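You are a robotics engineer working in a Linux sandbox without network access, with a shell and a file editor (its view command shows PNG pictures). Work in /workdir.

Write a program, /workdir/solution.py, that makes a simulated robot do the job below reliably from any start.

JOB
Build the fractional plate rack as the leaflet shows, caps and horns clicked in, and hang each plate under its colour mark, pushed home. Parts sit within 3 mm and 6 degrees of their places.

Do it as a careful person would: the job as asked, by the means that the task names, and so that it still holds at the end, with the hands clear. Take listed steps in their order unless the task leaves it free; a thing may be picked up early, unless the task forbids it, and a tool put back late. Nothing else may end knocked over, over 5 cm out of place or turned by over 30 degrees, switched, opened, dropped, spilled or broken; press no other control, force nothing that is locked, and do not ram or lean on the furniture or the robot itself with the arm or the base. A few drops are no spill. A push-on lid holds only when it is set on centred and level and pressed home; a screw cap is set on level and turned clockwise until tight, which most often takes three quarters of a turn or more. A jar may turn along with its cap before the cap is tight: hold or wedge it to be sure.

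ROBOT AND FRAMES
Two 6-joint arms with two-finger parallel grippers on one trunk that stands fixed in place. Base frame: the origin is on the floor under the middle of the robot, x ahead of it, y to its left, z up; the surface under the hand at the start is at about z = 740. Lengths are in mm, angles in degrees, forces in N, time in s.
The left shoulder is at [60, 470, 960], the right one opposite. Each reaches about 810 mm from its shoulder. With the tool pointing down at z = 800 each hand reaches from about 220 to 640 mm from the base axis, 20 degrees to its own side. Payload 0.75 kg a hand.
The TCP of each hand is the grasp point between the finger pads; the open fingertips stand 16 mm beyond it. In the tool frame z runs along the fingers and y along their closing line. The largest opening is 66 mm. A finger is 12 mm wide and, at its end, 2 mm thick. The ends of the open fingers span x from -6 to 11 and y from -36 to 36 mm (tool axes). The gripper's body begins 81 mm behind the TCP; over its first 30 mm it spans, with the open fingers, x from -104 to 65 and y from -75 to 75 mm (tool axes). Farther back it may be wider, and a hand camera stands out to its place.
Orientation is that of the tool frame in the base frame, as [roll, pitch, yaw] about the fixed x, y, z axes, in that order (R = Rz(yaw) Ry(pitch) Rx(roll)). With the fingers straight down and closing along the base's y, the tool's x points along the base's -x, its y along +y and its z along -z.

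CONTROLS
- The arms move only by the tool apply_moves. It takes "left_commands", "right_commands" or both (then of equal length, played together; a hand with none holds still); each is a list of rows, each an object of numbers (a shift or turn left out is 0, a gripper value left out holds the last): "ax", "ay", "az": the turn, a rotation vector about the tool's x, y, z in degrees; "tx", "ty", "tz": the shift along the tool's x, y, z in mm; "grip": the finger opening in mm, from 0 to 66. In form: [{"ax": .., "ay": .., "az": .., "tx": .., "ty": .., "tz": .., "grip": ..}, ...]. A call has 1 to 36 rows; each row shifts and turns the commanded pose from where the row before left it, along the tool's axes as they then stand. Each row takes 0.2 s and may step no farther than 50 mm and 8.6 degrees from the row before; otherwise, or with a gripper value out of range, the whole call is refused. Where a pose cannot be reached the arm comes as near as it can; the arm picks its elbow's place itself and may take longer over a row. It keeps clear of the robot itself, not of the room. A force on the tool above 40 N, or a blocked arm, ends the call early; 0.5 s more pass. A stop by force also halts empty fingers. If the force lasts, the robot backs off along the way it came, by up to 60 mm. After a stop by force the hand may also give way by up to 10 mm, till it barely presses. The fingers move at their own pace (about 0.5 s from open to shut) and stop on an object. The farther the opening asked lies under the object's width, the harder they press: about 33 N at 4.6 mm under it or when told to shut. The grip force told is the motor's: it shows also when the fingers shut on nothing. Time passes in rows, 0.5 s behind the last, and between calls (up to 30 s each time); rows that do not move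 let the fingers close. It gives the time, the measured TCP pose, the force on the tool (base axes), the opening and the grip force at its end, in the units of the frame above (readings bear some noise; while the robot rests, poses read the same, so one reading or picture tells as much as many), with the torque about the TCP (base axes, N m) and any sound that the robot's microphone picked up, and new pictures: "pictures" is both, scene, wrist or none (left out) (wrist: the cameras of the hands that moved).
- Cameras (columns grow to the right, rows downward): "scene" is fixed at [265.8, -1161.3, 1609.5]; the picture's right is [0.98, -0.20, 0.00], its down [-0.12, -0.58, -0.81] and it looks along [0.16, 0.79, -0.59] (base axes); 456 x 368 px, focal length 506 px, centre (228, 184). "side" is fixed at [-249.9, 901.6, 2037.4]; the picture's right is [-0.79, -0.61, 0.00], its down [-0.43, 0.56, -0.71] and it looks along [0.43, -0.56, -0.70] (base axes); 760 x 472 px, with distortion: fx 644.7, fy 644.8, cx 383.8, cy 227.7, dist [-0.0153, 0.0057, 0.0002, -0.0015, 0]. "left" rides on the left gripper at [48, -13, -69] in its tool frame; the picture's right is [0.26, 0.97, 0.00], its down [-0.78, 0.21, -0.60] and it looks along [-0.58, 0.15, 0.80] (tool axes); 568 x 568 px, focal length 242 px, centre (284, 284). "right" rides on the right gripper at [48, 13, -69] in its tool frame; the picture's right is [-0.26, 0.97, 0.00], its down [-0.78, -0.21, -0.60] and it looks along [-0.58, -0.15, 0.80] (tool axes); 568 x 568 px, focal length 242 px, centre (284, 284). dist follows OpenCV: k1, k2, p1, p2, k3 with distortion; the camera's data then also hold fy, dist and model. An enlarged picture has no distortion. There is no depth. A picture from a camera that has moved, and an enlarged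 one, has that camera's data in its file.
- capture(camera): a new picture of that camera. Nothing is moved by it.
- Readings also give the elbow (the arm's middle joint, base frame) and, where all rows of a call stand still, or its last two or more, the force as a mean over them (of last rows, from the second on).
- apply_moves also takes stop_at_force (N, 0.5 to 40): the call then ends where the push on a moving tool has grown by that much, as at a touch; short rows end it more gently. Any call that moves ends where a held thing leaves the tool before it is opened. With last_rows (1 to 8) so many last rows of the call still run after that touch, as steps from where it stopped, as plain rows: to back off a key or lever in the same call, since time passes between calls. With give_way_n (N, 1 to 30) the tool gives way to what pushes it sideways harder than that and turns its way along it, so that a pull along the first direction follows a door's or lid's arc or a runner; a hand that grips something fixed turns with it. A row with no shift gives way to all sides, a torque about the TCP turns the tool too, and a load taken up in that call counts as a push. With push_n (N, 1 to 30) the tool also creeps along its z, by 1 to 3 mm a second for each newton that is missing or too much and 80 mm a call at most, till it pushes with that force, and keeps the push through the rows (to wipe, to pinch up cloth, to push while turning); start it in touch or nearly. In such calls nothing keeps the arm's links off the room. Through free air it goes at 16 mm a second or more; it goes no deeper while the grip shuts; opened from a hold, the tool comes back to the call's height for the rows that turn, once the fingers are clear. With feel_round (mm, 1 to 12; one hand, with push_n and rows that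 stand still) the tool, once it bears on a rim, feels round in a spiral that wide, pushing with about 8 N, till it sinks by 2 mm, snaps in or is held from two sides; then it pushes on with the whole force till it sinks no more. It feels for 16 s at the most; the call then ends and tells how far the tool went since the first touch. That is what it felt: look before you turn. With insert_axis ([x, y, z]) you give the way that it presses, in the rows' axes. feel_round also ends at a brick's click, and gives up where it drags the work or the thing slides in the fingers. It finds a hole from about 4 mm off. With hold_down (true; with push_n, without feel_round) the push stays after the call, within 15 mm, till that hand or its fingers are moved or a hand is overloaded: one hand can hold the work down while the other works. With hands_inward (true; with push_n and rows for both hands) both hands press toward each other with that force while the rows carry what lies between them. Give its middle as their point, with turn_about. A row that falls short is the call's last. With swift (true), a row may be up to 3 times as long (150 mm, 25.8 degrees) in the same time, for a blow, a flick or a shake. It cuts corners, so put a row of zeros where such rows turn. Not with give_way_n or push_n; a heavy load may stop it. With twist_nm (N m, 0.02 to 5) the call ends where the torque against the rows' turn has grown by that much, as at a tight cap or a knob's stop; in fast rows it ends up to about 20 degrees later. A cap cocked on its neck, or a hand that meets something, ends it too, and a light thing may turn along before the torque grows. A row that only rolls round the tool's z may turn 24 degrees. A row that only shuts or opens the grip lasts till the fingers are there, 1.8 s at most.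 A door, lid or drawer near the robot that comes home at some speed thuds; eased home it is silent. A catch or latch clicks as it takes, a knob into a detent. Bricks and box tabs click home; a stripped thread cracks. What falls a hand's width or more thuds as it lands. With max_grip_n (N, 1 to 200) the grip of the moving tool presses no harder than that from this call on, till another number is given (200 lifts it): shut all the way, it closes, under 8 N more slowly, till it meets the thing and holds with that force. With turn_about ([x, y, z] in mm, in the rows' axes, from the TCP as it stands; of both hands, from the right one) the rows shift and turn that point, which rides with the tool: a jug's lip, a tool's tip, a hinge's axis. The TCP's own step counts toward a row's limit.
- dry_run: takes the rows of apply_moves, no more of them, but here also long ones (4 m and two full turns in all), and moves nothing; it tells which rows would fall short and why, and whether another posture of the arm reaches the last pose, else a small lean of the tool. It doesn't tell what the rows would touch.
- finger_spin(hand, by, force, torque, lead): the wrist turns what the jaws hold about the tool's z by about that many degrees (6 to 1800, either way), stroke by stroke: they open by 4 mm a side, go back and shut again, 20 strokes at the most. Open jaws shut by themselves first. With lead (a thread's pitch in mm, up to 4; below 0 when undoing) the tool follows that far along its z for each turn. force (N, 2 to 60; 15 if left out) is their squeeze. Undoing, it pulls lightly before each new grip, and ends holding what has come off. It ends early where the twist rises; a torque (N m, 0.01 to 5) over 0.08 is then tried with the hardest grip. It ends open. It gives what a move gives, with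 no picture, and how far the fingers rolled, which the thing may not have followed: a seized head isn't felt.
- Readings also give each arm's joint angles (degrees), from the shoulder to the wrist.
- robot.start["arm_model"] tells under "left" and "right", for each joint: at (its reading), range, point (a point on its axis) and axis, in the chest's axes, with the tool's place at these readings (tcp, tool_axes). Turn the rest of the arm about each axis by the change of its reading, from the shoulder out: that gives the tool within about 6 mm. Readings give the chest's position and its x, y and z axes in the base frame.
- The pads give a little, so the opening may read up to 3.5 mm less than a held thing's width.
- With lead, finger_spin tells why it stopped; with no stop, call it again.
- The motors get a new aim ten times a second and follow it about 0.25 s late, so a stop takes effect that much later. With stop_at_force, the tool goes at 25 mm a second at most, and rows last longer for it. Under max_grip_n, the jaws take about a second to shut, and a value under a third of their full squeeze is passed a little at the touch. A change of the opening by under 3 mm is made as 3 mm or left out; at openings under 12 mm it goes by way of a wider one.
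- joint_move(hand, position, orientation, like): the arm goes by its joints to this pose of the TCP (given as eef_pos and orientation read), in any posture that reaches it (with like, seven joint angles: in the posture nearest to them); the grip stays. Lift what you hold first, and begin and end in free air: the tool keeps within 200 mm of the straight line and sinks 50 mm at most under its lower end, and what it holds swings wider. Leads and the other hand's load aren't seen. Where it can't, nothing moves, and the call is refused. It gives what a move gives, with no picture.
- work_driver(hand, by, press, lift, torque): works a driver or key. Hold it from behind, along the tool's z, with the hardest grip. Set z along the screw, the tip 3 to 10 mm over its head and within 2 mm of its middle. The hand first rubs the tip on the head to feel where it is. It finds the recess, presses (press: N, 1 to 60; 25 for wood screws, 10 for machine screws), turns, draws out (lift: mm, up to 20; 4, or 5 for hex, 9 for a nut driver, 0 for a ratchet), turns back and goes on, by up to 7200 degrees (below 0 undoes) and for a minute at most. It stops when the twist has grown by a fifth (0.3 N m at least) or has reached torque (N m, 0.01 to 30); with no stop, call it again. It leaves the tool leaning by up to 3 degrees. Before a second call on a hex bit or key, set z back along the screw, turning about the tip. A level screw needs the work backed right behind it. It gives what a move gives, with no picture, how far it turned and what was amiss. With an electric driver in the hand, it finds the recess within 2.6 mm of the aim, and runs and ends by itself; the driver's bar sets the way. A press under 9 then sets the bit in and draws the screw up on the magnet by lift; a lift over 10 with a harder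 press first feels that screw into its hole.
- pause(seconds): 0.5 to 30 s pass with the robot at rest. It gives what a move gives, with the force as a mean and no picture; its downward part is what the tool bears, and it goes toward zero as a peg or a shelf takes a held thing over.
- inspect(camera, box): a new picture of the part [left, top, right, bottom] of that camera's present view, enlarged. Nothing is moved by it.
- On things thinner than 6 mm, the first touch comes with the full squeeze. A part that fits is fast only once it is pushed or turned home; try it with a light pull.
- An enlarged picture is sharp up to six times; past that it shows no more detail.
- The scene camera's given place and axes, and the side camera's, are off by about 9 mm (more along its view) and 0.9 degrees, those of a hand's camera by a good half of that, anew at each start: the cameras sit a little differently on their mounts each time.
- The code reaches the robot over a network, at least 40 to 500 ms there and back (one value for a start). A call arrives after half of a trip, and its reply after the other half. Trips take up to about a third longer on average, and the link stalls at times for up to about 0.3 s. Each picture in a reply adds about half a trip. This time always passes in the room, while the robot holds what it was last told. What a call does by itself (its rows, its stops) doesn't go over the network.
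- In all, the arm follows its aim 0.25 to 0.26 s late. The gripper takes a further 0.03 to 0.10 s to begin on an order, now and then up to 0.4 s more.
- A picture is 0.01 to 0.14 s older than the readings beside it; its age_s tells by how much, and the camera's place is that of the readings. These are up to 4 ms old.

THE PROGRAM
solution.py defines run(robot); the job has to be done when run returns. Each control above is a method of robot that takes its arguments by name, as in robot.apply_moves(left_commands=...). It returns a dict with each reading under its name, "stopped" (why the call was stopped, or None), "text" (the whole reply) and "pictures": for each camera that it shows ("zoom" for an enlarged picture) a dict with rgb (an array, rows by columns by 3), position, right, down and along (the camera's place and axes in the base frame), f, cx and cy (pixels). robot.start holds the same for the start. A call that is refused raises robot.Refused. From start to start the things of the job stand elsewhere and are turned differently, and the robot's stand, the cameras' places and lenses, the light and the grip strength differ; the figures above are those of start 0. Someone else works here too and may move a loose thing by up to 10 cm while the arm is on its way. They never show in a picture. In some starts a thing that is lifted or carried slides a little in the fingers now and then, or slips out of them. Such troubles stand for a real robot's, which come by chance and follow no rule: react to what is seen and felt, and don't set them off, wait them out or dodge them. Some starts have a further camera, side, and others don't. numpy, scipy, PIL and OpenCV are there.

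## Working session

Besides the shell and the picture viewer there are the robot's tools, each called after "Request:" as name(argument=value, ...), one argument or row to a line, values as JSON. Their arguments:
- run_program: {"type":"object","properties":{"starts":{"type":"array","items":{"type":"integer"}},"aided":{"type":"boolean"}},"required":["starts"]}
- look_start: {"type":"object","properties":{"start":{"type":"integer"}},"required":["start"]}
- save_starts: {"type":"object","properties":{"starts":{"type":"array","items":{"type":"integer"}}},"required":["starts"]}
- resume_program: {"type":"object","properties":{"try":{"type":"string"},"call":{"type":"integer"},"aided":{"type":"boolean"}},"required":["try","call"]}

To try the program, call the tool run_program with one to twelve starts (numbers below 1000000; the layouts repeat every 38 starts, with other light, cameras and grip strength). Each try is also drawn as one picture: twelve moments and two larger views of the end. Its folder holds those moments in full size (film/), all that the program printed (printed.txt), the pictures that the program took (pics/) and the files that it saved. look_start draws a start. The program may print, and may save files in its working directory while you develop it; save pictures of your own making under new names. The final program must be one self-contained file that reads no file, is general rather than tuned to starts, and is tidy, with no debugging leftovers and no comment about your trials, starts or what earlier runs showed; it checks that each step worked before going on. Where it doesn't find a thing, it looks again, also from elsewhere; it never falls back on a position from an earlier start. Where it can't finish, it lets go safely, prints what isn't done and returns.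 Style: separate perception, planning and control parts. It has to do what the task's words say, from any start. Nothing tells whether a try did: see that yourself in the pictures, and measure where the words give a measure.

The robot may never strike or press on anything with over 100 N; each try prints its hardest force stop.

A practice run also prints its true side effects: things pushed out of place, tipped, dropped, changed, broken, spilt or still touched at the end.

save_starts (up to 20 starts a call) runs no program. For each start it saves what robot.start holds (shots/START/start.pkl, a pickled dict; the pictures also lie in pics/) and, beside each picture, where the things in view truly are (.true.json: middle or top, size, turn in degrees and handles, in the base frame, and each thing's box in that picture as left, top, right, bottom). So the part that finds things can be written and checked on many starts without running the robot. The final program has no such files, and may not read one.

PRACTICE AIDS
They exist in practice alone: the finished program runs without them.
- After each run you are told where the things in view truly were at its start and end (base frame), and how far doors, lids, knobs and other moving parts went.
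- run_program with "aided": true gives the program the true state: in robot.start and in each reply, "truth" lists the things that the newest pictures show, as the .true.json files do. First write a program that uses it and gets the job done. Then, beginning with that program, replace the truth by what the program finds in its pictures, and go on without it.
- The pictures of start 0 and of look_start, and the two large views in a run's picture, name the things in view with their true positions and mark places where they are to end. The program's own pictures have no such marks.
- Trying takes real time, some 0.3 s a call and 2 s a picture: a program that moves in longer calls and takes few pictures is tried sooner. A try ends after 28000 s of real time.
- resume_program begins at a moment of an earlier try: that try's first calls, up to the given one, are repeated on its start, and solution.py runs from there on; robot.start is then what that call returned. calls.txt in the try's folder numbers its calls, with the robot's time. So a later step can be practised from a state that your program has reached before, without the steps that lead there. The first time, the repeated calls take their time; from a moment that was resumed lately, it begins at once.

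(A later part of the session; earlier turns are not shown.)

```bash
cd /workdir; cat parts/80_job.py
```

```text
# ======================================================================================
# The job: the leaflet's steps
# ======================================================================================

class Step:
    """One part to be brought to its seat.  The subclasses say where that is and how the part goes in.

    `inserted`: the part sits in its guides.  `short`: it has yet to be pushed home there.
    """

    kind, clicks, shoves = None, False, False
    NEAR, TILT = 1.8, 4 * DEG
    SHORTFALLS, PLAY = (0, 5, 10), (2, 3)

    def __init__(self, worker, name):
        self.worker, self.name = worker, name
        self.part = self.origin = self.arm = None
        self.inserted = self.short = False
        self.snaps = np.inf

    @property
    def done(self):
        return bool(self.part and self.part.built)

    @property
    def clicked(self):
        return self.clicks and self.worker.link.heard['snap'] > self.snaps

    @property
    def frame(self):
        return self.worker.scene.base.pose

    def direction(self, axis):
        return self.frame[:3, :3] @ axis

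    def own_seat(self):
        """The seat, turned as the part lies."""
        return most_alike(self.kind, self.seat, self.part.pose)

    def offset(self):
        """How far the part lies from its seat, along the rack's axes, and by how much it is turned."""
        way = difference(self.part.pose, self.own_seat())
        return way[:3] @ self.frame[:3, :3], np.linalg.norm(way[3:])

    def spares(self):
        return [part for part in self.worker.scene.parts if part.kind == self.kind and not part.built]

    def fetch(self):
        """Gets a fitting part into a hand that can put it in; gives the plan for that."""
        worker = self.worker
        for _ in range(3):
            if not (self.part and worker.holder(self.part)):
                self.part, plan = worker.planner.picking(self.spares(), self.place)
                self.origin = self.part.pose
                worker.pick_up(self.part, plan)
            arm = worker.holder(self.part)
            plan = worker.planner.placing(arm, self.place)
            if plan.arm:
                return plan
            (worker.put_down if self.kind == 'cap' else worker.hand_over)(arm, self.place)
        raise Trouble(f'the {self.kind} cannot be brought to its place')

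    def put_in(self):
        """Fetches the part and inserts it; one that has not gone in is drawn back, one that has clicked never is."""
        worker, plan = self.worker, self.fetch()
        self.arm, watcher = plan.arm, worker.carry(plan, self.place)
        self.snaps = worker.link.heard['snap']
        try:
            self.insert(self.arm, watcher)
        except Trouble:
            if not self.clicked:
                self.back_out()
                raise
        self.inserted, self.short = True, self.kind in RINGS
        if self.arm.held:
            worker.let_go(self.arm)

    def back_out(self):
        place, arm = self.place, self.arm
        if arm.held:
            out, start = -unit(place.way_in), place.pose[:3, 3] - place.way_in
            arm.line(shifted(arm.tool, max((start - self.part.position) @ out, 0) * out))

    def attempt(self):
        """Goes on with the step from where it stands, and looks whether the part is then in its seat."""
        if not self.inserted:
            self.put_in()
        if self.short:
            self.arm, self.short = self.press(), False
        self.check()

    def check(self):
        worker, part = self.worker, self.part
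        watcher = worker.watch(self.arm, part, self.seat)
        if self.shoves:
            worker.sight.follow_rack()
        part.pose = self.own_seat()
        if not worker.sight.locate(part, self.nearly_seated(), worker.views_of(part, self.arm, watcher),
                                   spread(*self.PLAY)):
            raise Trouble(f'the {self.kind} is not to be seen in its place')
        if self.is_seated():
            part.pose, part.built, part.firm = self.own_seat(), True, True
        elif self.clicks:
            raise Trouble(f'the {self.kind} is not in its seat')
        self.short = not part.built

    def is_seated(self):
        shift, turn = self.offset()
        return np.linalg.norm(shift) < self.NEAR and turn < self.TILT

    def nearly_seated(self):
        return [shifted(self.own_seat(), -back * unit(self.place.way_in)) for back in self.SHORTFALLS]

    def recover(self):
        """Finds out where the rack and the part are after a trouble."""
        worker, part = self.worker, self.part
        worker.sight.follow_rack()
        if not part:
            for spare in self.spares():
                worker.find(spare)
        elif not worker.holder(part):
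            guesses = self.nearly_seated() + ([] if self.kind == 'cap' else [self.origin])
            worker.find(part, [guess for guess in guesses if np.linalg.norm(guess[:2, 3] - part.position[:2]) < 50])
            self.inserted = self.arm is not None and self.is_inserted()
            self.short = self.inserted and not self.clicks

    def is_inserted(self):
        if self.clicks:
            return self.clicked and self.is_seated()
        (shift, turn), inward = self.offset(), unit(self.place.way_in) @ self.frame[:3, :3]
        return (np.linalg.norm(np.cross(shift, inward)) < 5 and -shift @ inward < self.SHORTFALLS[-1] + 2
                and turn < 25 * DEG)

    def lead(self, arm, *poses):
        """Leads the held part slowly through some poses, in which it may touch the rack."""
        arm.line(*(self.worker.tool_for(arm, goal) for goal in poses), pace=0.2, touching=True)


class PanelStep(Step):
    """The panel slides down between the posts."""

    kind = 'panel'
    CORNERS = np.array([(0, s * PANEL_HALF, 0) for s in SIDES])
    NEAR, SHORTFALLS = 2.5, (0, 5, 10, 25, 40)

    @property
    def seat(self):
        return self.frame @ pose([0, 0, BASE_TOP])

    @property
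    def place(self):
        return Place(self.seat, -(POST_TOP - BASE_TOP + 16) * EZ)

    def insert(self, arm, watcher):
        """One corner goes in first and finds its post's web, which leaves all the play for the other."""
        end = np.sign(SHOULDERS[arm.side][1])

        def slanted(first, second, gap):
            tilt = rot(EX * end * (first - second) / (2 * PANEL_HALF))
            return self.frame @ pose([0, end * (1 - gap), POST_TOP + (first + second) / 2], tilt)

        self.worker.line_up(arm, watcher, slanted(5, 20, 4), -EZ, self.CORNERS, 1.3)
        self.lead(arm, slanted(-5, 10, 4), slanted(-7, 7, -2.2))
        self.worker.measure_load(arm, watcher)
        self.lead(arm, slanted(-8, 2, -2))
        self.lead(arm, slanted(-13, -7, -2), slanted(-22, -22, -1))
        self.worker.measure_load(arm, watcher)
        if apply(arm.held.pose, self.CORNERS)[:, 2].max() > TABLE_Z + POST_TOP - 8:
            raise Trouble('the panel has caught on a post')
        self.lead(arm, shifted(self.seat, -2 * EZ))

    def press(self):
        top = apply(self.seat, PANEL_HEIGHT * EZ)
        way_in = -(self.offset()[0][2] + 15) * EZ
        return self.worker.press(self.part, self.seat, touches([(0, top)], -EZ, 140), way_in)


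class ClickStep(Step):
    """A part that clicks in.  It is pushed by the hand that holds it, since fingertips would dig into it."""

    clicks = True

    def push_again(self):
        """Takes hold of the part in its seat and pushes it, in case it has come loose there."""
        worker, part = self.worker, self.part
        plan = worker.planner.transfer(part, [self.place._replace(pose=part.pose, taking=True)])
        if plan.arm:
            worker.grasp(part, plan)
            try:
                self.push_home(plan.arm)
            finally:
                worker.let_go(plan.arm)


class CapStep(ClickStep):
    """A cap goes astride a post and clicks."""

    kind = 'cap'
    FEET = np.array([(s * 12.5, 0, CAP_TOP - CAP_HEIGHT) for s in SIDES])
    NEAR, TILT, FORCES = 3.0, 8 * DEG, (20, 24, 28)

    def __init__(self, worker, name, y):
        super().__init__(worker, name)
        self.y = y

    @property
    def seat(self):
        return self.frame @ pose([0, self.y, POST_TOP + 1])

    @property
    def place(self):
        return Place(self.seat, -28 * EZ)

    def spares(self):
        """Caps lie anywhere on the table, so one may have yet to be found."""
        if not super().spares():
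            cap = Part('cap', np.eye(4))
            self.worker.find(cap)
            self.worker.scene.parts.append(cap)
        return super().spares()

    def slanted(self, tilt, gap, height):
        """The pose that has the near leg's foot some way before the post and above its top."""
        foot = pose([-POST_HALF - gap, self.y, POST_TOP + height], rot(-tilt * DEG * EY))
        return self.frame @ foot @ pose(-self.FEET[0])

    def insert(self, arm, watcher):
        """The near leg goes down first and finds the post, which leaves all the play for the far one."""
        self.worker.line_up(arm, watcher, self.slanted(18, 3.5, 4), -EZ, self.FEET, 1.5)
        self.lead(arm, self.slanted(18, 3.5, -4.5), self.slanted(18, -1.5, -4.5))
        self.lead(arm, self.slanted(8, -1.5, -5.5), self.slanted(0, 1, -8))
        for force in self.FORCES:
            self.worker.measure_load(arm, watcher)
            if self.offset()[0][2] > 6:
                raise Trouble('the cap has caught on the post')
            self.centre(arm)
            arm.push(self.part.position, -EZ, [force])
            if self.clicked:
                return
        raise Trouble('the cap has not clicked in')

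    def push_home(self, arm):
        arm.push(self.part.position, -EZ, self.FORCES)

    def centre(self, arm):
        """Sets the cap down on the middle of the post, since nothing guides it along the panel."""
        aim = shifted(self.seat, -0.5 * EZ)
        for _ in range(5):
            self.lead(arm, shifted(aim, 4 * EZ), aim)
            aside = self.offset()[0][1]
            if abs(aside) < 0.8:
                return
            aim = shifted(aim, self.direction(-0.5 * aside * EY))


class HornStep(ClickStep):
    """A horn's peg goes into a hole of the panel and clicks, while the other hand keeps the rack from sliding."""

    kind, shoves = 'horn', True
    ENDS = np.array([(-HORN_LENGTH / 4, 0, 0), (HORN_LENGTH / 2 + PEG_LENGTH, 0, 0)])
    NEAR, TILT, FORCES = 3.0, 6 * DEG, (17, 21, 25, 29, 33)
    WIDEST, DOWNWARD = 475.0, 3.5
    PECKS = ((1, 0), (3.5, 0), (1, 2.5), (1, -2.5), (-2, 0))

    def __init__(self, worker, name, mark):
        super().__init__(worker, name)
        self.y = MARKS[mark]

    @property
    def seat(self):
        return self.frame @ pose([PANEL_FACE - HORN_LENGTH / 2, self.y, BASE_TOP + HOLE_HEIGHT])

    @property
    def place(self):
        """An arm's waist can only push the horn home if that lies not too far to its side."""
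        sides = [side for side, shoulder in SHOULDERS.items() if abs(self.seat[1, 3] - shoulder[1]) < self.WIDEST]
        return Place(self.seat, self.direction((PEG_LENGTH + 16) * EX), sides=sides)

    def spots(self):
        """Where the rack can be held down: best near the horn and on the panel, which might else lift a cap."""
        def row(x, z, reach, cost):
            return [(cost + abs(y - 1.6 * self.y) / 25, apply(self.frame, [x, y, z]))
                    for y in range(-reach, reach + 1, 30)]

        scene = self.worker.scene
        return {scene.base: row(-68, BASE_TOP, 180, 6), scene.panel: row(0, BASE_TOP + PANEL_HEIGHT, 135, 0)}

    def before_hole(self, arm, gap, aside, up):
        """The pose that has the peg's tip some way before the panel, toward the arm's side, and up."""
        return shifted(self.seat, self.direction([-PEG_LENGTH - gap, aside * np.sign(SHOULDERS[arm.side][1]), up]))

    def insert(self, arm, watcher):
        self.worker.line_up(arm, watcher, self.before_hole(arm, 4, *self.PECKS[0]), self.direction(EX), self.ENDS, 1.2)
        self.push_home(arm, self.feel_in)
        if not self.clicked:
            raise Trouble('the horn has not clicked in')

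    def push_home(self, arm, lead_in=None):
        with self.worker.holding_down(arm, self.spots()) as steady:
            if lead_in:
                lead_in(arm)
            shoulder = apply(self.part.pose, HORN_LENGTH / 2 * EX)
            arm.push(shoulder, self.direction(EX), self.FORCES, steady, self.DOWNWARD)

    def feel_in(self, arm):
        """Leads the peg into its hole; where it bears on the rim, tries again a little to each side.

        An arm that is held up gives way from its own side, so it is on that side that the rim guides the peg in.
        """
        inward, ends = self.direction(EX), apply(arm.hold, self.ENDS)
        for peck in self.PECKS:
            start = self.worker.tool_for(arm, self.before_hole(arm, 4, *peck))
            if arm.miss(start, inward, ends) > 1.5:
                arm.settle(start, inward, 1.2, ends)
            self.lead(arm, self.before_hole(arm, -3, *peck), self.seat)
            if self.offset()[0][0] > 4 - PEG_LENGTH:
                return
        raise Trouble('the horn has caught on its way in')


class RingStep(Step):
    """A bumper or a plate is hung on a horn, in front of what hangs there, and pushed home."""

    SHORTFALLS = (-4, 0, 4, 9, 14, 20, 26, 32, 38)
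    PLAY = ([2, 0.8, 0.8], [0.1, 1.5, 2])

    def __init__(self, worker, name, kind, mark, stack):
        super().__init__(worker, name)
        self.kind, self.ring, self.y = kind, RINGS[kind], MARKS[mark]
        self.free, self.presses = HORN_LENGTH - stack, 0
        self.hung = min(self.ring.thickness + 8, self.free - 13)

    def on_horn(self, past, above=0.0):
        """The pose that has the ring's far face some way past the horn's nose."""
        return self.frame @ pose([PANEL_FACE - HORN_LENGTH + past - self.ring.thickness / 2, self.y,
                                  BASE_TOP + HOLE_HEIGHT + above])

    def past(self):
        return self.free + self.offset()[0][0]

    @property
    def seat(self):
        return self.on_horn(self.free, HORN_RADIUS - self.ring.bore)

    @property
    def place(self):
        return Place(self.on_horn(self.hung), self.direction((self.hung + 12) * EX))

    def insert(self, arm, watcher):
        """The ring goes on by short stages, so that it presses but lightly if it catches."""
        self.worker.line_up(arm, watcher, self.threading(arm, -4), self.direction(EX), np.zeros((1, 3)), 1.2)
        for past in np.r_[np.linspace(4, self.hung + 1, 3), self.hung + 5]:
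            self.lead(arm, self.threading(arm, past))
            if self.past() > self.hung - 2:
                self.lead(arm, self.on_horn(self.past(), HORN_RADIUS - self.ring.bore))
                return
            if self.past() < past - 7:
                break
        raise Trouble(f'the {self.kind} has caught on the horn')

    def threading(self, arm, past):
        """The pose some way on the horn in which the ring slides best.

        It keeps the fingertips off the horn.  The ring is also held toward the arm's side and up,
        since friction then bends the arm so as to ease it; on the other side it would lock.
        """
        tips = apply(arm.tool, np.linspace(*FINGER[:2], 5)) - self.part.position
        axis = self.part.pose[:3, 0]
        inmost = min(tips - np.outer(tips @ axis, axis), key=np.linalg.norm)
        easing = np.interp(past, [0, 12], [1.3, 3.0]) * unit([0, np.sign(SHOULDERS[arm.side][1]), 0.5])
        return shifted(self.on_horn(past), easing + unit(inmost) * max(self.ring.bore - np.linalg.norm(inmost), 0) / 2)

    def is_seated(self):
        """The cameras may see a ring a little short of its seat, so this counts less the oftener it was pressed."""
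        (deep, _, _), turn = self.offset()
        return deep > -self.NEAR * np.clip(self.presses, 1, 3) and turn < self.TILT

    def press(self):
        self.presses += 1
        way_in = self.direction((self.free - self.past() + 10) * EX)
        face = self.on_horn(self.free - self.ring.thickness / 2)
        return self.worker.press(self.part, self.own_seat(), touches_along_horn(face), way_in)


class Job:
    """The leaflet's steps in their order."""

    TRIES = 8

    def __init__(self, worker):
        self.worker = worker
        self.steps = [PanelStep(worker, 'the panel')]
        self.steps += [CapStep(worker, f'the {side} cap', y) for side, y in (('left', POST_Y), ('right', -POST_Y))]
        self.outermost = self.steps[1:]
        self.steps += [HornStep(worker, f'the horn under the {mark} mark', mark)
                       for mark in ('white', 'orange', 'teal')]
        self.steps += [RingStep(worker, f'the bumper under the {mark} mark', 'bumper', mark, 0) for mark in MARKS]
        for mark, count in (('orange', 4), ('teal', 4), ('white', 2)):
            self.steps += [RingStep(worker, f'{mark} plate {k + 1}', mark, mark,
                                    RINGS['bumper'].thickness + k * RINGS[mark].thickness) for k in range(count)]
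            self.outermost.append(self.steps[-1])

    def prepare(self):
        """Finds the kit, the panel, the leaflet, and those of the caps that are in view."""
        worker = self.worker
        worker.survey()
        worker.find(worker.scene.panel)
        worker.sight.find_leaflet()
        for _ in range(2):
            fits = worker.sight.search(Part('cap', np.eye(4)))
            worker.scene.parts += [Part('cap', fit.pose) for fit in fits if fit.plain]

    def do(self, step, troubled=False):
        for _ in range(self.TRIES):
            try:
                if troubled:
                    step.recover()
                    troubled = False
                step.attempt()
                if step.done:
                    return
            except FAILURES as trouble:
                print(f'{step.name}: {trouble}')
                troubled = True
        raise Trouble(f'{step.name} could not be put in')

    def review(self, steps):
        """Looks whether the parts of some finished steps are still in their seats, and puts back those that are not."""
        for step in steps:
            step.part.built = step.part.firm = False
            step.arm = self.worker.arms['right' if step.seat[1, 3] > 0 else 'left']
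            self.do(step)

    def refasten(self, near):
        """If a part has been heard to pop out, pushes one after the other, the likeliest first, till one clicks."""
        heard, steps = self.worker.link.heard, [step for step in self.steps if step.clicks and step.done]
        steps.sort(key=lambda step: (step.kind != 'cap', np.linalg.norm(step.seat[:3, 3] - near)))
        if heard['snap'] - heard['pop'] < len(steps):
            for step in steps:
                if heard['snap'] - heard['pop'] < len(steps):
                    with suppress(Trouble):
                        step.push_again()
            self.review(steps)
        heard['pop'] = heard['snap'] - len(steps)

    def build(self):
        for step in self.steps:
            if not step.done:
                self.do(step)
                self.refasten(step.seat[:3, 3])
        self.review(self.outermost)

    def leave(self):
        """Puts down what is still in a hand, and takes the hands clear of the rack."""
        worker = self.worker
        for step in self.steps:
            put_back = partial(worker.put_back, origin=step.origin)
            for put in (put_back, put_back, worker.lay_down):
                if step.part and worker.holder(step.part):
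                    with suppress(*FAILURES):
                        put(worker.holder(step.part))
        if worker.planner and not any(arm.held for arm in worker.arms.values()):
            with suppress(*FAILURES):
                worker.stand_back()


def run(robot):
    job = Job(Worker(robot))
    try:
        job.prepare()
        job.build()
    except FAILURES as trouble:
        print(f'Stopped: {trouble}.')
    job.leave()
    undone = ', '.join(step.name for step in job.steps if not step.done)
    print(f'Not done: {undone}.' if undone else 'The rack is built and every plate hangs in its place.')
```

```bash
cd /workdir; cat parts/70_handling.py parts/50_control.py
```

```text
# ======================================================================================
# Handling: the two arms at work, guided by the cameras
# ======================================================================================

class Worker:
    """Picks parts up, passes them on, lines them up, puts them down and presses them."""

    HOLD_DOWN, NUDGES, LIGHT_TOUCH = 18.0, (6, 8), 18.0
    LOOKOUTS = ((330, 260), (330, 450), (480, 330), (300, 160))

    def __init__(self, robot):
        self.link = Link(robot)
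        self.arms = {side: Arm(self.link, side) for side in SHOULDERS}
        self.arms['left'].twin, self.arms['right'].twin = self.arms['right'], self.arms['left']
        self.sight = Sight(self.link, self.arms)
        self.scene = self.planner = None

    def holder(self, part):
        return next((arm for arm in self.arms.values() if arm.held is part), None)

    @staticmethod
    def rest_posture(arm, x=330.0, y=450.0):
        return backward(arm.side, pointing([x, y * np.sign(SHOULDERS[arm.side][1]), 1010], leaning((EY, -10)), EY))

    def survey(self):
        """Finds the kit, first from one pair of lookouts and then from others."""
        for lookout in self.LOOKOUTS:
            for arm in self.arms.values():
                arm.follow([arm.q, self.rest_posture(arm, *lookout)], grip=66)
                if arm.eye is arm.mount:
                    self.sight.find_eye(arm)
            if self.sight.find_kit():
                self.scene, self.planner = self.sight.scene, Planner(self.sight.scene, self.arms)
                return
        raise Trouble('the kit is nowhere to be seen')

    def stand_back(self, *lookout):
        """Takes both hands, open, to their rest or to a pair of lookouts; the lower one goes first."""
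        for arm in sorted(self.arms.values(), key=lambda arm: arm.tool[2, 3]):
            goal = self.rest_posture(arm, *lookout)
            if abs(goal - arm.q).max() > 3 * DEG:
                self.travel(arm, goal, 66)

    def find(self, part, guesses=()):
        """Looks for a part where it may well be and then all over the table, from one lookout after the other.

        If it is nowhere plainly seen, the best sighting is taken that has least often proved false.
        """
        fits = []
        for lookout in (None, *self.LOOKOUTS):
            if lookout:
                self.stand_back(*lookout)
            fits += self.sight.search(part, guesses)
            if fits and fits[-1].plain:
                break
        if not fits:
            raise Trouble(f'the {part.kind} is nowhere to be seen')
        part.pose = max(fits, key=lambda fit: (
            fit.plain, -sum(np.linalg.norm(fit.pose[:3, 3] - place) < 8 for place in part.missed), fit.merit)).pose

    def travel(self, arm, goal, grip=None, onward=()):
        """Goes to a posture by a free route; an empty other hand makes way for that and for the onward poses."""
        other = arm.twin
        try:
            corners = self.planner.route(arm, goal, grip, other if other.held else None)
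        except Trouble:
            arm.mishaps.append(arm.calibration.tool(goal))
            raise
        postures = [q for q in (*sampled(corners, 8 * DEG), *map(arm.calibration.joints, onward)) if q is not None]
        if not other.held and arms_gap(arm, postures, other, other.q) < Planner.ARMS_GAP:
            other.follow(self.planner.route(other, self.rest_posture(other)))
        arm.follow(corners, grip=grip)

    def travel_to(self, arm, tool, grip=None, onward=()):
        goal = arm.calibration.joints(tool)
        if goal is None:
            raise Trouble(f'the {arm.side} arm cannot reach there')
        self.travel(arm, goal, grip, onward)

    def watch(self, arm, part, where, onward=()):
        """Has the other hand's camera watch a part in some pose; gives that camera's name, or None if it cannot."""
        other, skin = arm.twin, SKINS[part.kind]
        postures = [q for q in (arm.q, *map(arm.calibration.joints, onward)) if q is not None]
        goal = self.planner.lookout(other, apply(where, skin[::len(skin) // 25]), arm, postures,
                                    (330, 390) if part.kind == 'panel' else (240, 300, 360))
        if goal is None:
            return None
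        if abs(goal - other.q).max() > DEG or other.opening < 60:
            other.follow(self.planner.route(other, goal, 66, arm), grip=66)
        return other.side

    def views_of(self, part, arm, watcher):
        """A part as the hand's own camera sees it, and enlarged as the watching one does."""
        return [self.sight.look(arm.side)] + ([self.sight.close_up(watcher, part)] if watcher else [])

    def grasp(self, part, plan):
        """Closes a hand on a part, looking at it afresh from two distances before the fingers go round it."""
        arm, grasp, tool = plan.arm, plan.grasp, plan.tools[0]
        relative, opening, part.firm = inverse(part.pose) @ tool, min(grasp.width + APPROACH_PLAY, 66), False
        self.travel_to(arm, backed(tool, grasp.depth + STANDOFF), opening, [tool])
        for shift, turn, back in ((4, 5, grasp.depth + 2), (1.5, 2, 0)):
            prior = spread([shift, shift, shift if self.holder(part) else 1],
                           [1, 2, turn / 3 if part.kind == 'panel' else turn])
            if not self.sight.locate(part, [part.pose], [self.sight.look(arm.side)], prior):
                part.missed.append(part.position)
                arm.line(backed(tool, grasp.depth + STANDOFF))
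                raise Trouble(f'the {part.kind} is no longer where it was')
            part.pose = most_alike(part.kind, part.pose, tool @ inverse(relative))
            arm.settle(backed(part.pose @ relative, back), tool[:3, 2], 1.6 if back == 0 else 2.5)
        if grasp.shallow:
            arm.line(backed(part.pose @ relative, -1.5), pace=0.2, touching=True)
        arm.grip(0)
        if not grasp.width - 3.5 < arm.opening < grasp.width + 2.5:
            part.missed.append(part.position)
            arm.mishaps.append(arm.tool)
            arm.grip(opening)
            arm.line(backed(arm.tool, grasp.depth + STANDOFF))
            raise Trouble(f'the fingers did not close on the {part.kind}')
        shut = grasp.shut or grasp
        part.pose = arm.tool @ inverse(shut.tool) @ grasp.tool @ inverse(arm.tool) @ part.pose
        arm.take(part, shut)

    def pick_up(self, part, plan):
        self.grasp(part, plan)
        plan.arm.line(shifted(plan.arm.tool, -place_of(part).way_in))

    def measure_load(self, arm, watcher):
        """Finds how the part lies in the hand: about as it lay before, or else swung round the fingertips."""
        part, views = arm.held, self.views_of(arm.held, arm, watcher)
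        part.pose, tip = arm.tool @ pinched(part.kind, arm.grasp, arm.hold), apply(arm.tool, TIP)
        prior = spread([2.5, 0.25, 2.5], [2.5, 5, 2], arm.tool[:3, :3])
        swung = [motion(np.r_[0, 0, 0, turn * DEG * arm.tool[:3, 1]], tip) @ part.pose for turn in range(-75, 76, 25)]
        if not (self.sight.locate(part, [part.pose], views, prior, tip)
                or self.sight.locate(part, swung, views, 7 * prior, tip)):
            raise Trouble(f'the {part.kind} is not to be seen in the hand')
        arm.hold = inverse(arm.tool) @ part.pose

    @staticmethod
    def tool_for(arm, goal):
        """The pose of the tool that puts its load at a goal."""
        return most_alike(arm.held.kind, goal, arm.held.pose) @ inverse(arm.hold)

    def line_up(self, arm, watcher, goal, direction, points, tolerance):
        """Brings some points of the load, by sight and along a direction, to where they lie in a goal pose."""
        planned = arm.hold
        for _ in range(3):
            self.measure_load(arm, watcher)
            if has_slid(arm.held.kind, arm.hold, planned):
                raise Trouble(f'the {arm.held.kind} has slid in the fingers')
            tool, in_hand = self.tool_for(arm, goal), apply(arm.hold, points)
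            if arm.miss(tool, direction, in_hand) < 10:
                break
            arm.line(shifted(tool, -arm.RUN_UP * direction))
        arm.settle(tool, direction, tolerance, in_hand)

    def carry(self, plan, place):
        """Carries the load to where its way in begins; gives the camera that watches there."""
        arm, tool = plan.arm, plan.tools[-1]
        self.travel_to(arm, shifted(tool, -place.way_in), onward=[tool])
        return self.watch(arm, arm.held, shifted(place.pose, -place.way_in / 2), [tool])

    def let_go(self, arm):
        arm.release(min(arm.grasp.width + RELEASE_PLAY, 66))
        arm.line(backed(arm.tool, arm.grasp.depth + STANDOFF))

    def hand_over(self, giver, place):
        """Passes the load to the other hand, so that that one can bring it to a Place."""
        part, taker = giver.held, giver.twin
        offer, plan = self.planner.handover(giver, taker, place)
        taken = inverse(offer @ giver.hold) @ plan.tools[0]
        self.travel_to(giver, offer)
        self.measure_load(giver, None)
        self.grasp(part, plan._replace(tools=[part.pose @ taken]))
        self.let_go(giver)

    def _set_down(self, plan, place):
        arm, part, watcher = plan.arm, plan.arm.held, self.carry(plan, place)
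        self.line_up(arm, watcher, shifted(place.pose, -0.3 * place.way_in), -EZ, np.zeros((1, 3)), 1.5)
        arm.line(self.tool_for(arm, place.pose), pace=0.2, touching=True)
        self.let_go(arm)
        part.pose = most_alike(part.kind, place.pose, part.pose)

    def put_down(self, arm, onward):
        """Sets the load on the table, so that it can be taken anew to a Place."""
        place, plan = self.planner.stopover(arm.held, onward, partial(self.planner.placing, arm))
        if place is None:
            raise Trouble(f'the {arm.held.kind} cannot be brought to its place')
        self._set_down(plan, place)

    def put_back(self, arm, origin):
        """Lets go of the load where it came from, or else on a free spot of the table."""
        for place in (Place(origin, -LIFTS[arm.held.kind] * EZ, seat=False), *self.planner.stops(arm.held)):
            plan = self.planner.placing(arm, place)
            if plan.arm:
                return self._set_down(plan, place)
        raise Trouble(f'the {arm.held.kind} cannot be put down')

    def lay_down(self, arm):
        """Lowers the load where it is till it rests on something, and lets go of it."""
        height = apply(arm.held.pose, SKINS[arm.held.kind])[:, 2].min() - TABLE_Z
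        arm.line(shifted(arm.tool, -height * EZ), pace=0.2, touching=True, stop_at_force=self.LIGHT_TOUCH)
        self.let_go(arm)

    def _touch(self, plan, way_in):
        """Brings shut fingertips along their way in to where a plan has them press; gives where they came from."""
        (arm, tool), direction = plan, unit(way_in)
        start = shifted(tool, -way_in)
        self.travel_to(arm, shifted(start, -15 * direction), 0, [tool])
        self.sight.look(arm.side)
        arm.settle(start, direction, 1.5)
        arm.line(shifted(tool, direction), pace=0.25, touching=True, stop_at_force=self.LIGHT_TOUCH)
        return shifted(start, -15 * direction)

    def press(self, part, seat, tools, way_in):
        """Pushes a part into its seat with shut fingertips, in the best of some poses; gives the arm."""
        plan = self.planner.press(part, seat, tools, way_in)[1]
        if plan is None:
            raise Trouble(f'neither hand can press the {part.kind}')
        arm, start = plan[0], self._touch(plan, way_in)
        arm.push(apply(arm.tool, TIP), unit(way_in), self.NUDGES)
        part.pose = seat
        arm.line(start)
        return arm

    @contextmanager
    def holding_down(self, busy, spots):
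        """Has the other hand press down meanwhile, on the best of some spots given for each of some bodies."""
        plan = min((self.planner.press(body, body.pose, touches(each, -EZ, 70), -15 * EZ, busy)
                    for body, each in spots.items()), key=price)[1]
        if plan is None:
            yield None
            return
        arm, start = plan[0], self._touch(plan, -15 * EZ)
        steady = partial(arm.exert, TIP, -self.HOLD_DOWN * EZ)
        steady()
        try:
            yield steady
        finally:
            arm.exert(TIP, np.zeros(3))
            arm.line(start)


# ======================================================================================
# Control: moving one arm and its fingers
# ======================================================================================

class Trouble(Exception):
    """A step has not gone as planned."""


# A fit or a plan that has nothing to work on ends in a ValueError.
FAILURES = (Trouble, ValueError)


class Link:
    """The robot's controls, and the clicks that its replies have told of."""

    def __init__(self, robot):
        self.robot, self.start, self.heard = robot, robot.start, Counter()

    def call(self, control, **arguments):
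        try:
            reply = getattr(self.robot, control)(**arguments)
        except self.robot.Refused as refusal:
            raise Trouble(f'a call was refused: {refusal}') from refusal
        self.heard.update(re.findall('snap|pop', ' '.join(re.findall('heard: .*', reply['text']))))
        return reply


class Arm:
    """One arm.  Poses given to it and by it are true poses of the tool in the base frame."""

    ROW_SHIFT, ROW_TURN, MOST_ROWS = 38.0, 7 * DEG, 36
    RUN_UP, MOST_LAG, MOST_GIVE, LASTING, WAIST_TORQUE = 7.0, 19.0, 7.0, 8.0, 9400.0

    def __init__(self, link, side):
        self.link, self.side = link, side
        self._read(link.start)
        self.mount = inverse(forward(side, self.q)) @ given_camera(link.start['pictures'][side])
        self.eye = self.mount
        self.calibration, self.drive = Calibration(side), Drive(side, self.q)
        self.held = self.hold = self.grasp = self.twin = None
        self.mishaps = []

    def _read(self, reply):
        axes = Rotation.from_euler('xyz', reply[f'{self.side}_orientation'], degrees=True).as_matrix()
        self.q = backward(self.side, pose(reply[f'{self.side}_eef_pos'], axes), reached=True)
        self.opening, self.force = reply[f'{self.side}_grip_width'], np.array(reply[f'{self.side}_wrist_force'])
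        self.reply = reply

    def _call(self, rows, **options):
        """Plays rows; false if the call was stopped, which makes both arms' commands the measured poses."""
        before, reply = self.q, self.link.call('apply_moves', **{f'{self.side}_commands': rows}, **options)
        for arm in (self, self.twin):
            arm._read(reply)
            if reply['stopped']:
                arm.drive.restart(arm.q, 3.0)
        self.calibration.travelled(abs(self.q - before).sum())
        for arm in (self, self.twin):
            arm._mind_load()
        return not reply['stopped']

    def _mind_load(self):
        part = self.held
        if part:
            part.pose = self.tool @ self.hold
            if self.opening < self.grasp.width / 2 or f'({self.side} hand): the held thing left' in self.reply['text']:
                self.forget()
                self.line(backed(self.tool, 30))
                raise Trouble(f'the {part.kind} has slipped from the fingers')

    @property
    def tool(self):
        return self.calibration.tool(self.q)

    @property
    def hand(self):
        return Body('hand', hand_solids(max(self.opening, 0.0)), self.tool)

    def recalibrate(self, camera, covariance):
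        self.calibration.learn(self.q, self.eye, camera, covariance)
        if self.held:
            self.held.pose = self.tool @ self.hold

    def _straight(self, start, goal):
        """The joint path along a straight line."""
        way = difference(goal, start)
        count = int(np.linalg.norm(way[:3]) / 10 + np.linalg.norm(way[3:]) / (4 * DEG)) + 1
        path = [self.calibration.joints(moved(start, way * k / count)) for k in range(count + 1)]
        if any(q is None for q in path) or abs(np.diff(path, axis=0)).max() > 40 * DEG:
            raise Trouble(f'the {self.side} arm cannot follow the line')
        return path

    def _timed(self, corners, pace):
        """A joint path cut into rows, eased in and out.

        It is slow where the elbow is nearly straight, since the joints' friction then reads as a large force.
        """
        dense = sampled(corners)
        pace = np.clip((np.sin(np.minimum(dense[1:, 2] - ELBOW_OFFSET, 1)) / 0.8) ** 2, min(pace, 0.25), pace)
        tools = [forward(self.side, q) for q in dense]
        steps = np.array([difference(b, a) for a, b in zip(tools, tools[1:])])
        rows = np.maximum.reduce([
            np.linalg.norm(steps[:, :3], axis=1) / self.ROW_SHIFT, np.linalg.norm(steps[:, 3:], axis=1) / self.ROW_TURN,
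            abs(np.diff(dense, axis=0)).max(1) / (1.5 * self.ROW_TURN)])
        length = np.r_[0, np.cumsum(1e-6 + rows / pace)]
        speed = np.ones(int(length[-1] + 2.5))
        speed[0], speed[-2:] = 0.5, (0.5, 0.2)
        times = np.cumsum(speed) * length[-1] / speed.sum()
        return np.array([np.interp(times, length, angles) for angles in dense.T]).T

    def _play(self, path, grip=None, **options):
        """Takes the joints along a path that is cut into rows; false if that was stopped.

        The fingers close as it begins, or open as it ends.
        """
        rows = self.drive.moving(np.vstack([self.q, path]))
        if grip is not None:
            rows[0 if grip < self.opening else max(len(rows) - 3, 0)]['grip'] = grip
        return all(self._call(rows[first:first + self.MOST_ROWS], **options)
                   for first in range(0, len(rows), self.MOST_ROWS))

    def follow(self, *legs, pace=1.0, touching=False, **options):
        """Goes along joint paths, and back the same way if it is stopped or held up.

        `touching` says that the hand or its load may end on something.
        """
        start, path = self.q, np.vstack([self._timed(leg, pace) for leg in legs])
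        arrived = self._play(path, **options) or 'stop_at_force' in options
        if arrived and not touching:
            arrived = np.linalg.norm(difference(self.tool, self.calibration.tool(path[-1]))[:3]) < self.MOST_LAG
        if not arrived:
            self.mishaps += [] if touching else [self.tool]
            passed = path[:np.linalg.norm(path - self.q, axis=1).argmin()]
            self._play(self._timed([self.q, *passed[::-1], start], pace))
        if not touching and 'out of reach' not in self.reply['text']:
            self.drive.learn(self.q)
        if not arrived:
            raise Trouble(f'the {self.side} arm has met something')

    def line(self, *goals, pace=0.5, **options):
        legs = [self._straight(start, goal) for start, goal in zip([self.tool, *goals], goals)]
        self.follow(*legs, pace=pace, **options)

    def miss(self, goal, direction, points=(TIP,)):
        """The farthest that any of some points of the tool's frame lies from its goal, mainly across a direction."""
        gaps = apply(goal, points) - apply(self.tool, points)
        return np.linalg.norm(gaps - 0.6 * np.outer(gaps @ direction, direction), axis=1).max()

    def settle(self, goal, direction, tolerance, points=(TIP,), tries=4):
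        """Comes up to a pose in free air along a direction, so that the joints' play is taken up for going on."""
        for _ in range(tries):
            behind = (goal[:3, 3] - self.tool[:3, 3]) @ direction
            self.line(*([shifted(goal, -self.RUN_UP * direction)] if behind < self.RUN_UP else []), goal)
            if self.miss(goal, direction, points) < tolerance:
                break

    def grip(self, opening):
        self._call([{'grip': opening}])

    def exert(self, point, *forces):
        """Has the tool, held up where it is, exert some forces in turn at one of its points; the last one stays."""
        if np.any(forces) or self.drive.pressed.any():
            self._call([row for force in forces for row in self.drive.pressing(self.q, point, force)])

    def _bearable(self, point, force):
        """A force at a point, with as much added sideways as keeps its torque within what the waist can give."""
        lever = point - SHOULDERS[self.side]
        torque = np.cross(lever, force)[2]
        return force - EY * (torque - np.clip(torque, -self.WAIST_TORQUE, self.WAIST_TORQUE)) / lever[0]

    def push(self, point, direction, forces, steady=None, downward=0.0):
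        """Presses on a point with one force after the other, till something snaps or gives way.

        Each is eased within its call, since the robot gives up a command that stays far from its joints.
        `steady` is called to take up the other hand's part in this again after a stop.
        """
        start, point, snaps = self.tool, apply(inverse(self.tool), point), self.link.heard['snap']
        for force in forces:
            if steady and self.reply['stopped']:
                steady()
            full = self._bearable(apply(start, point), force * direction - downward * EZ)
            self.exert(point, full, full, full, min(force, self.LASTING) * direction - downward * EZ)
            given = np.linalg.norm(apply(self.tool, point) - apply(start, point))
            if self.link.heard['snap'] > snaps or given > self.MOST_GIVE:
                break
        self.exert(point, np.zeros(3))

    def take(self, part, grasp):
        self.held, self.hold, self.grasp = part, inverse(self.tool) @ part.pose, grasp
        self.drive.bear((apply(self.hold, part.solids[0].centre), WEIGHTS[part.kind] * EZ))

    def forget(self):
        self.held = None
        self.drive.bear(None)

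    def release(self, opening):
        self.forget()
        self.grip(opening)
```

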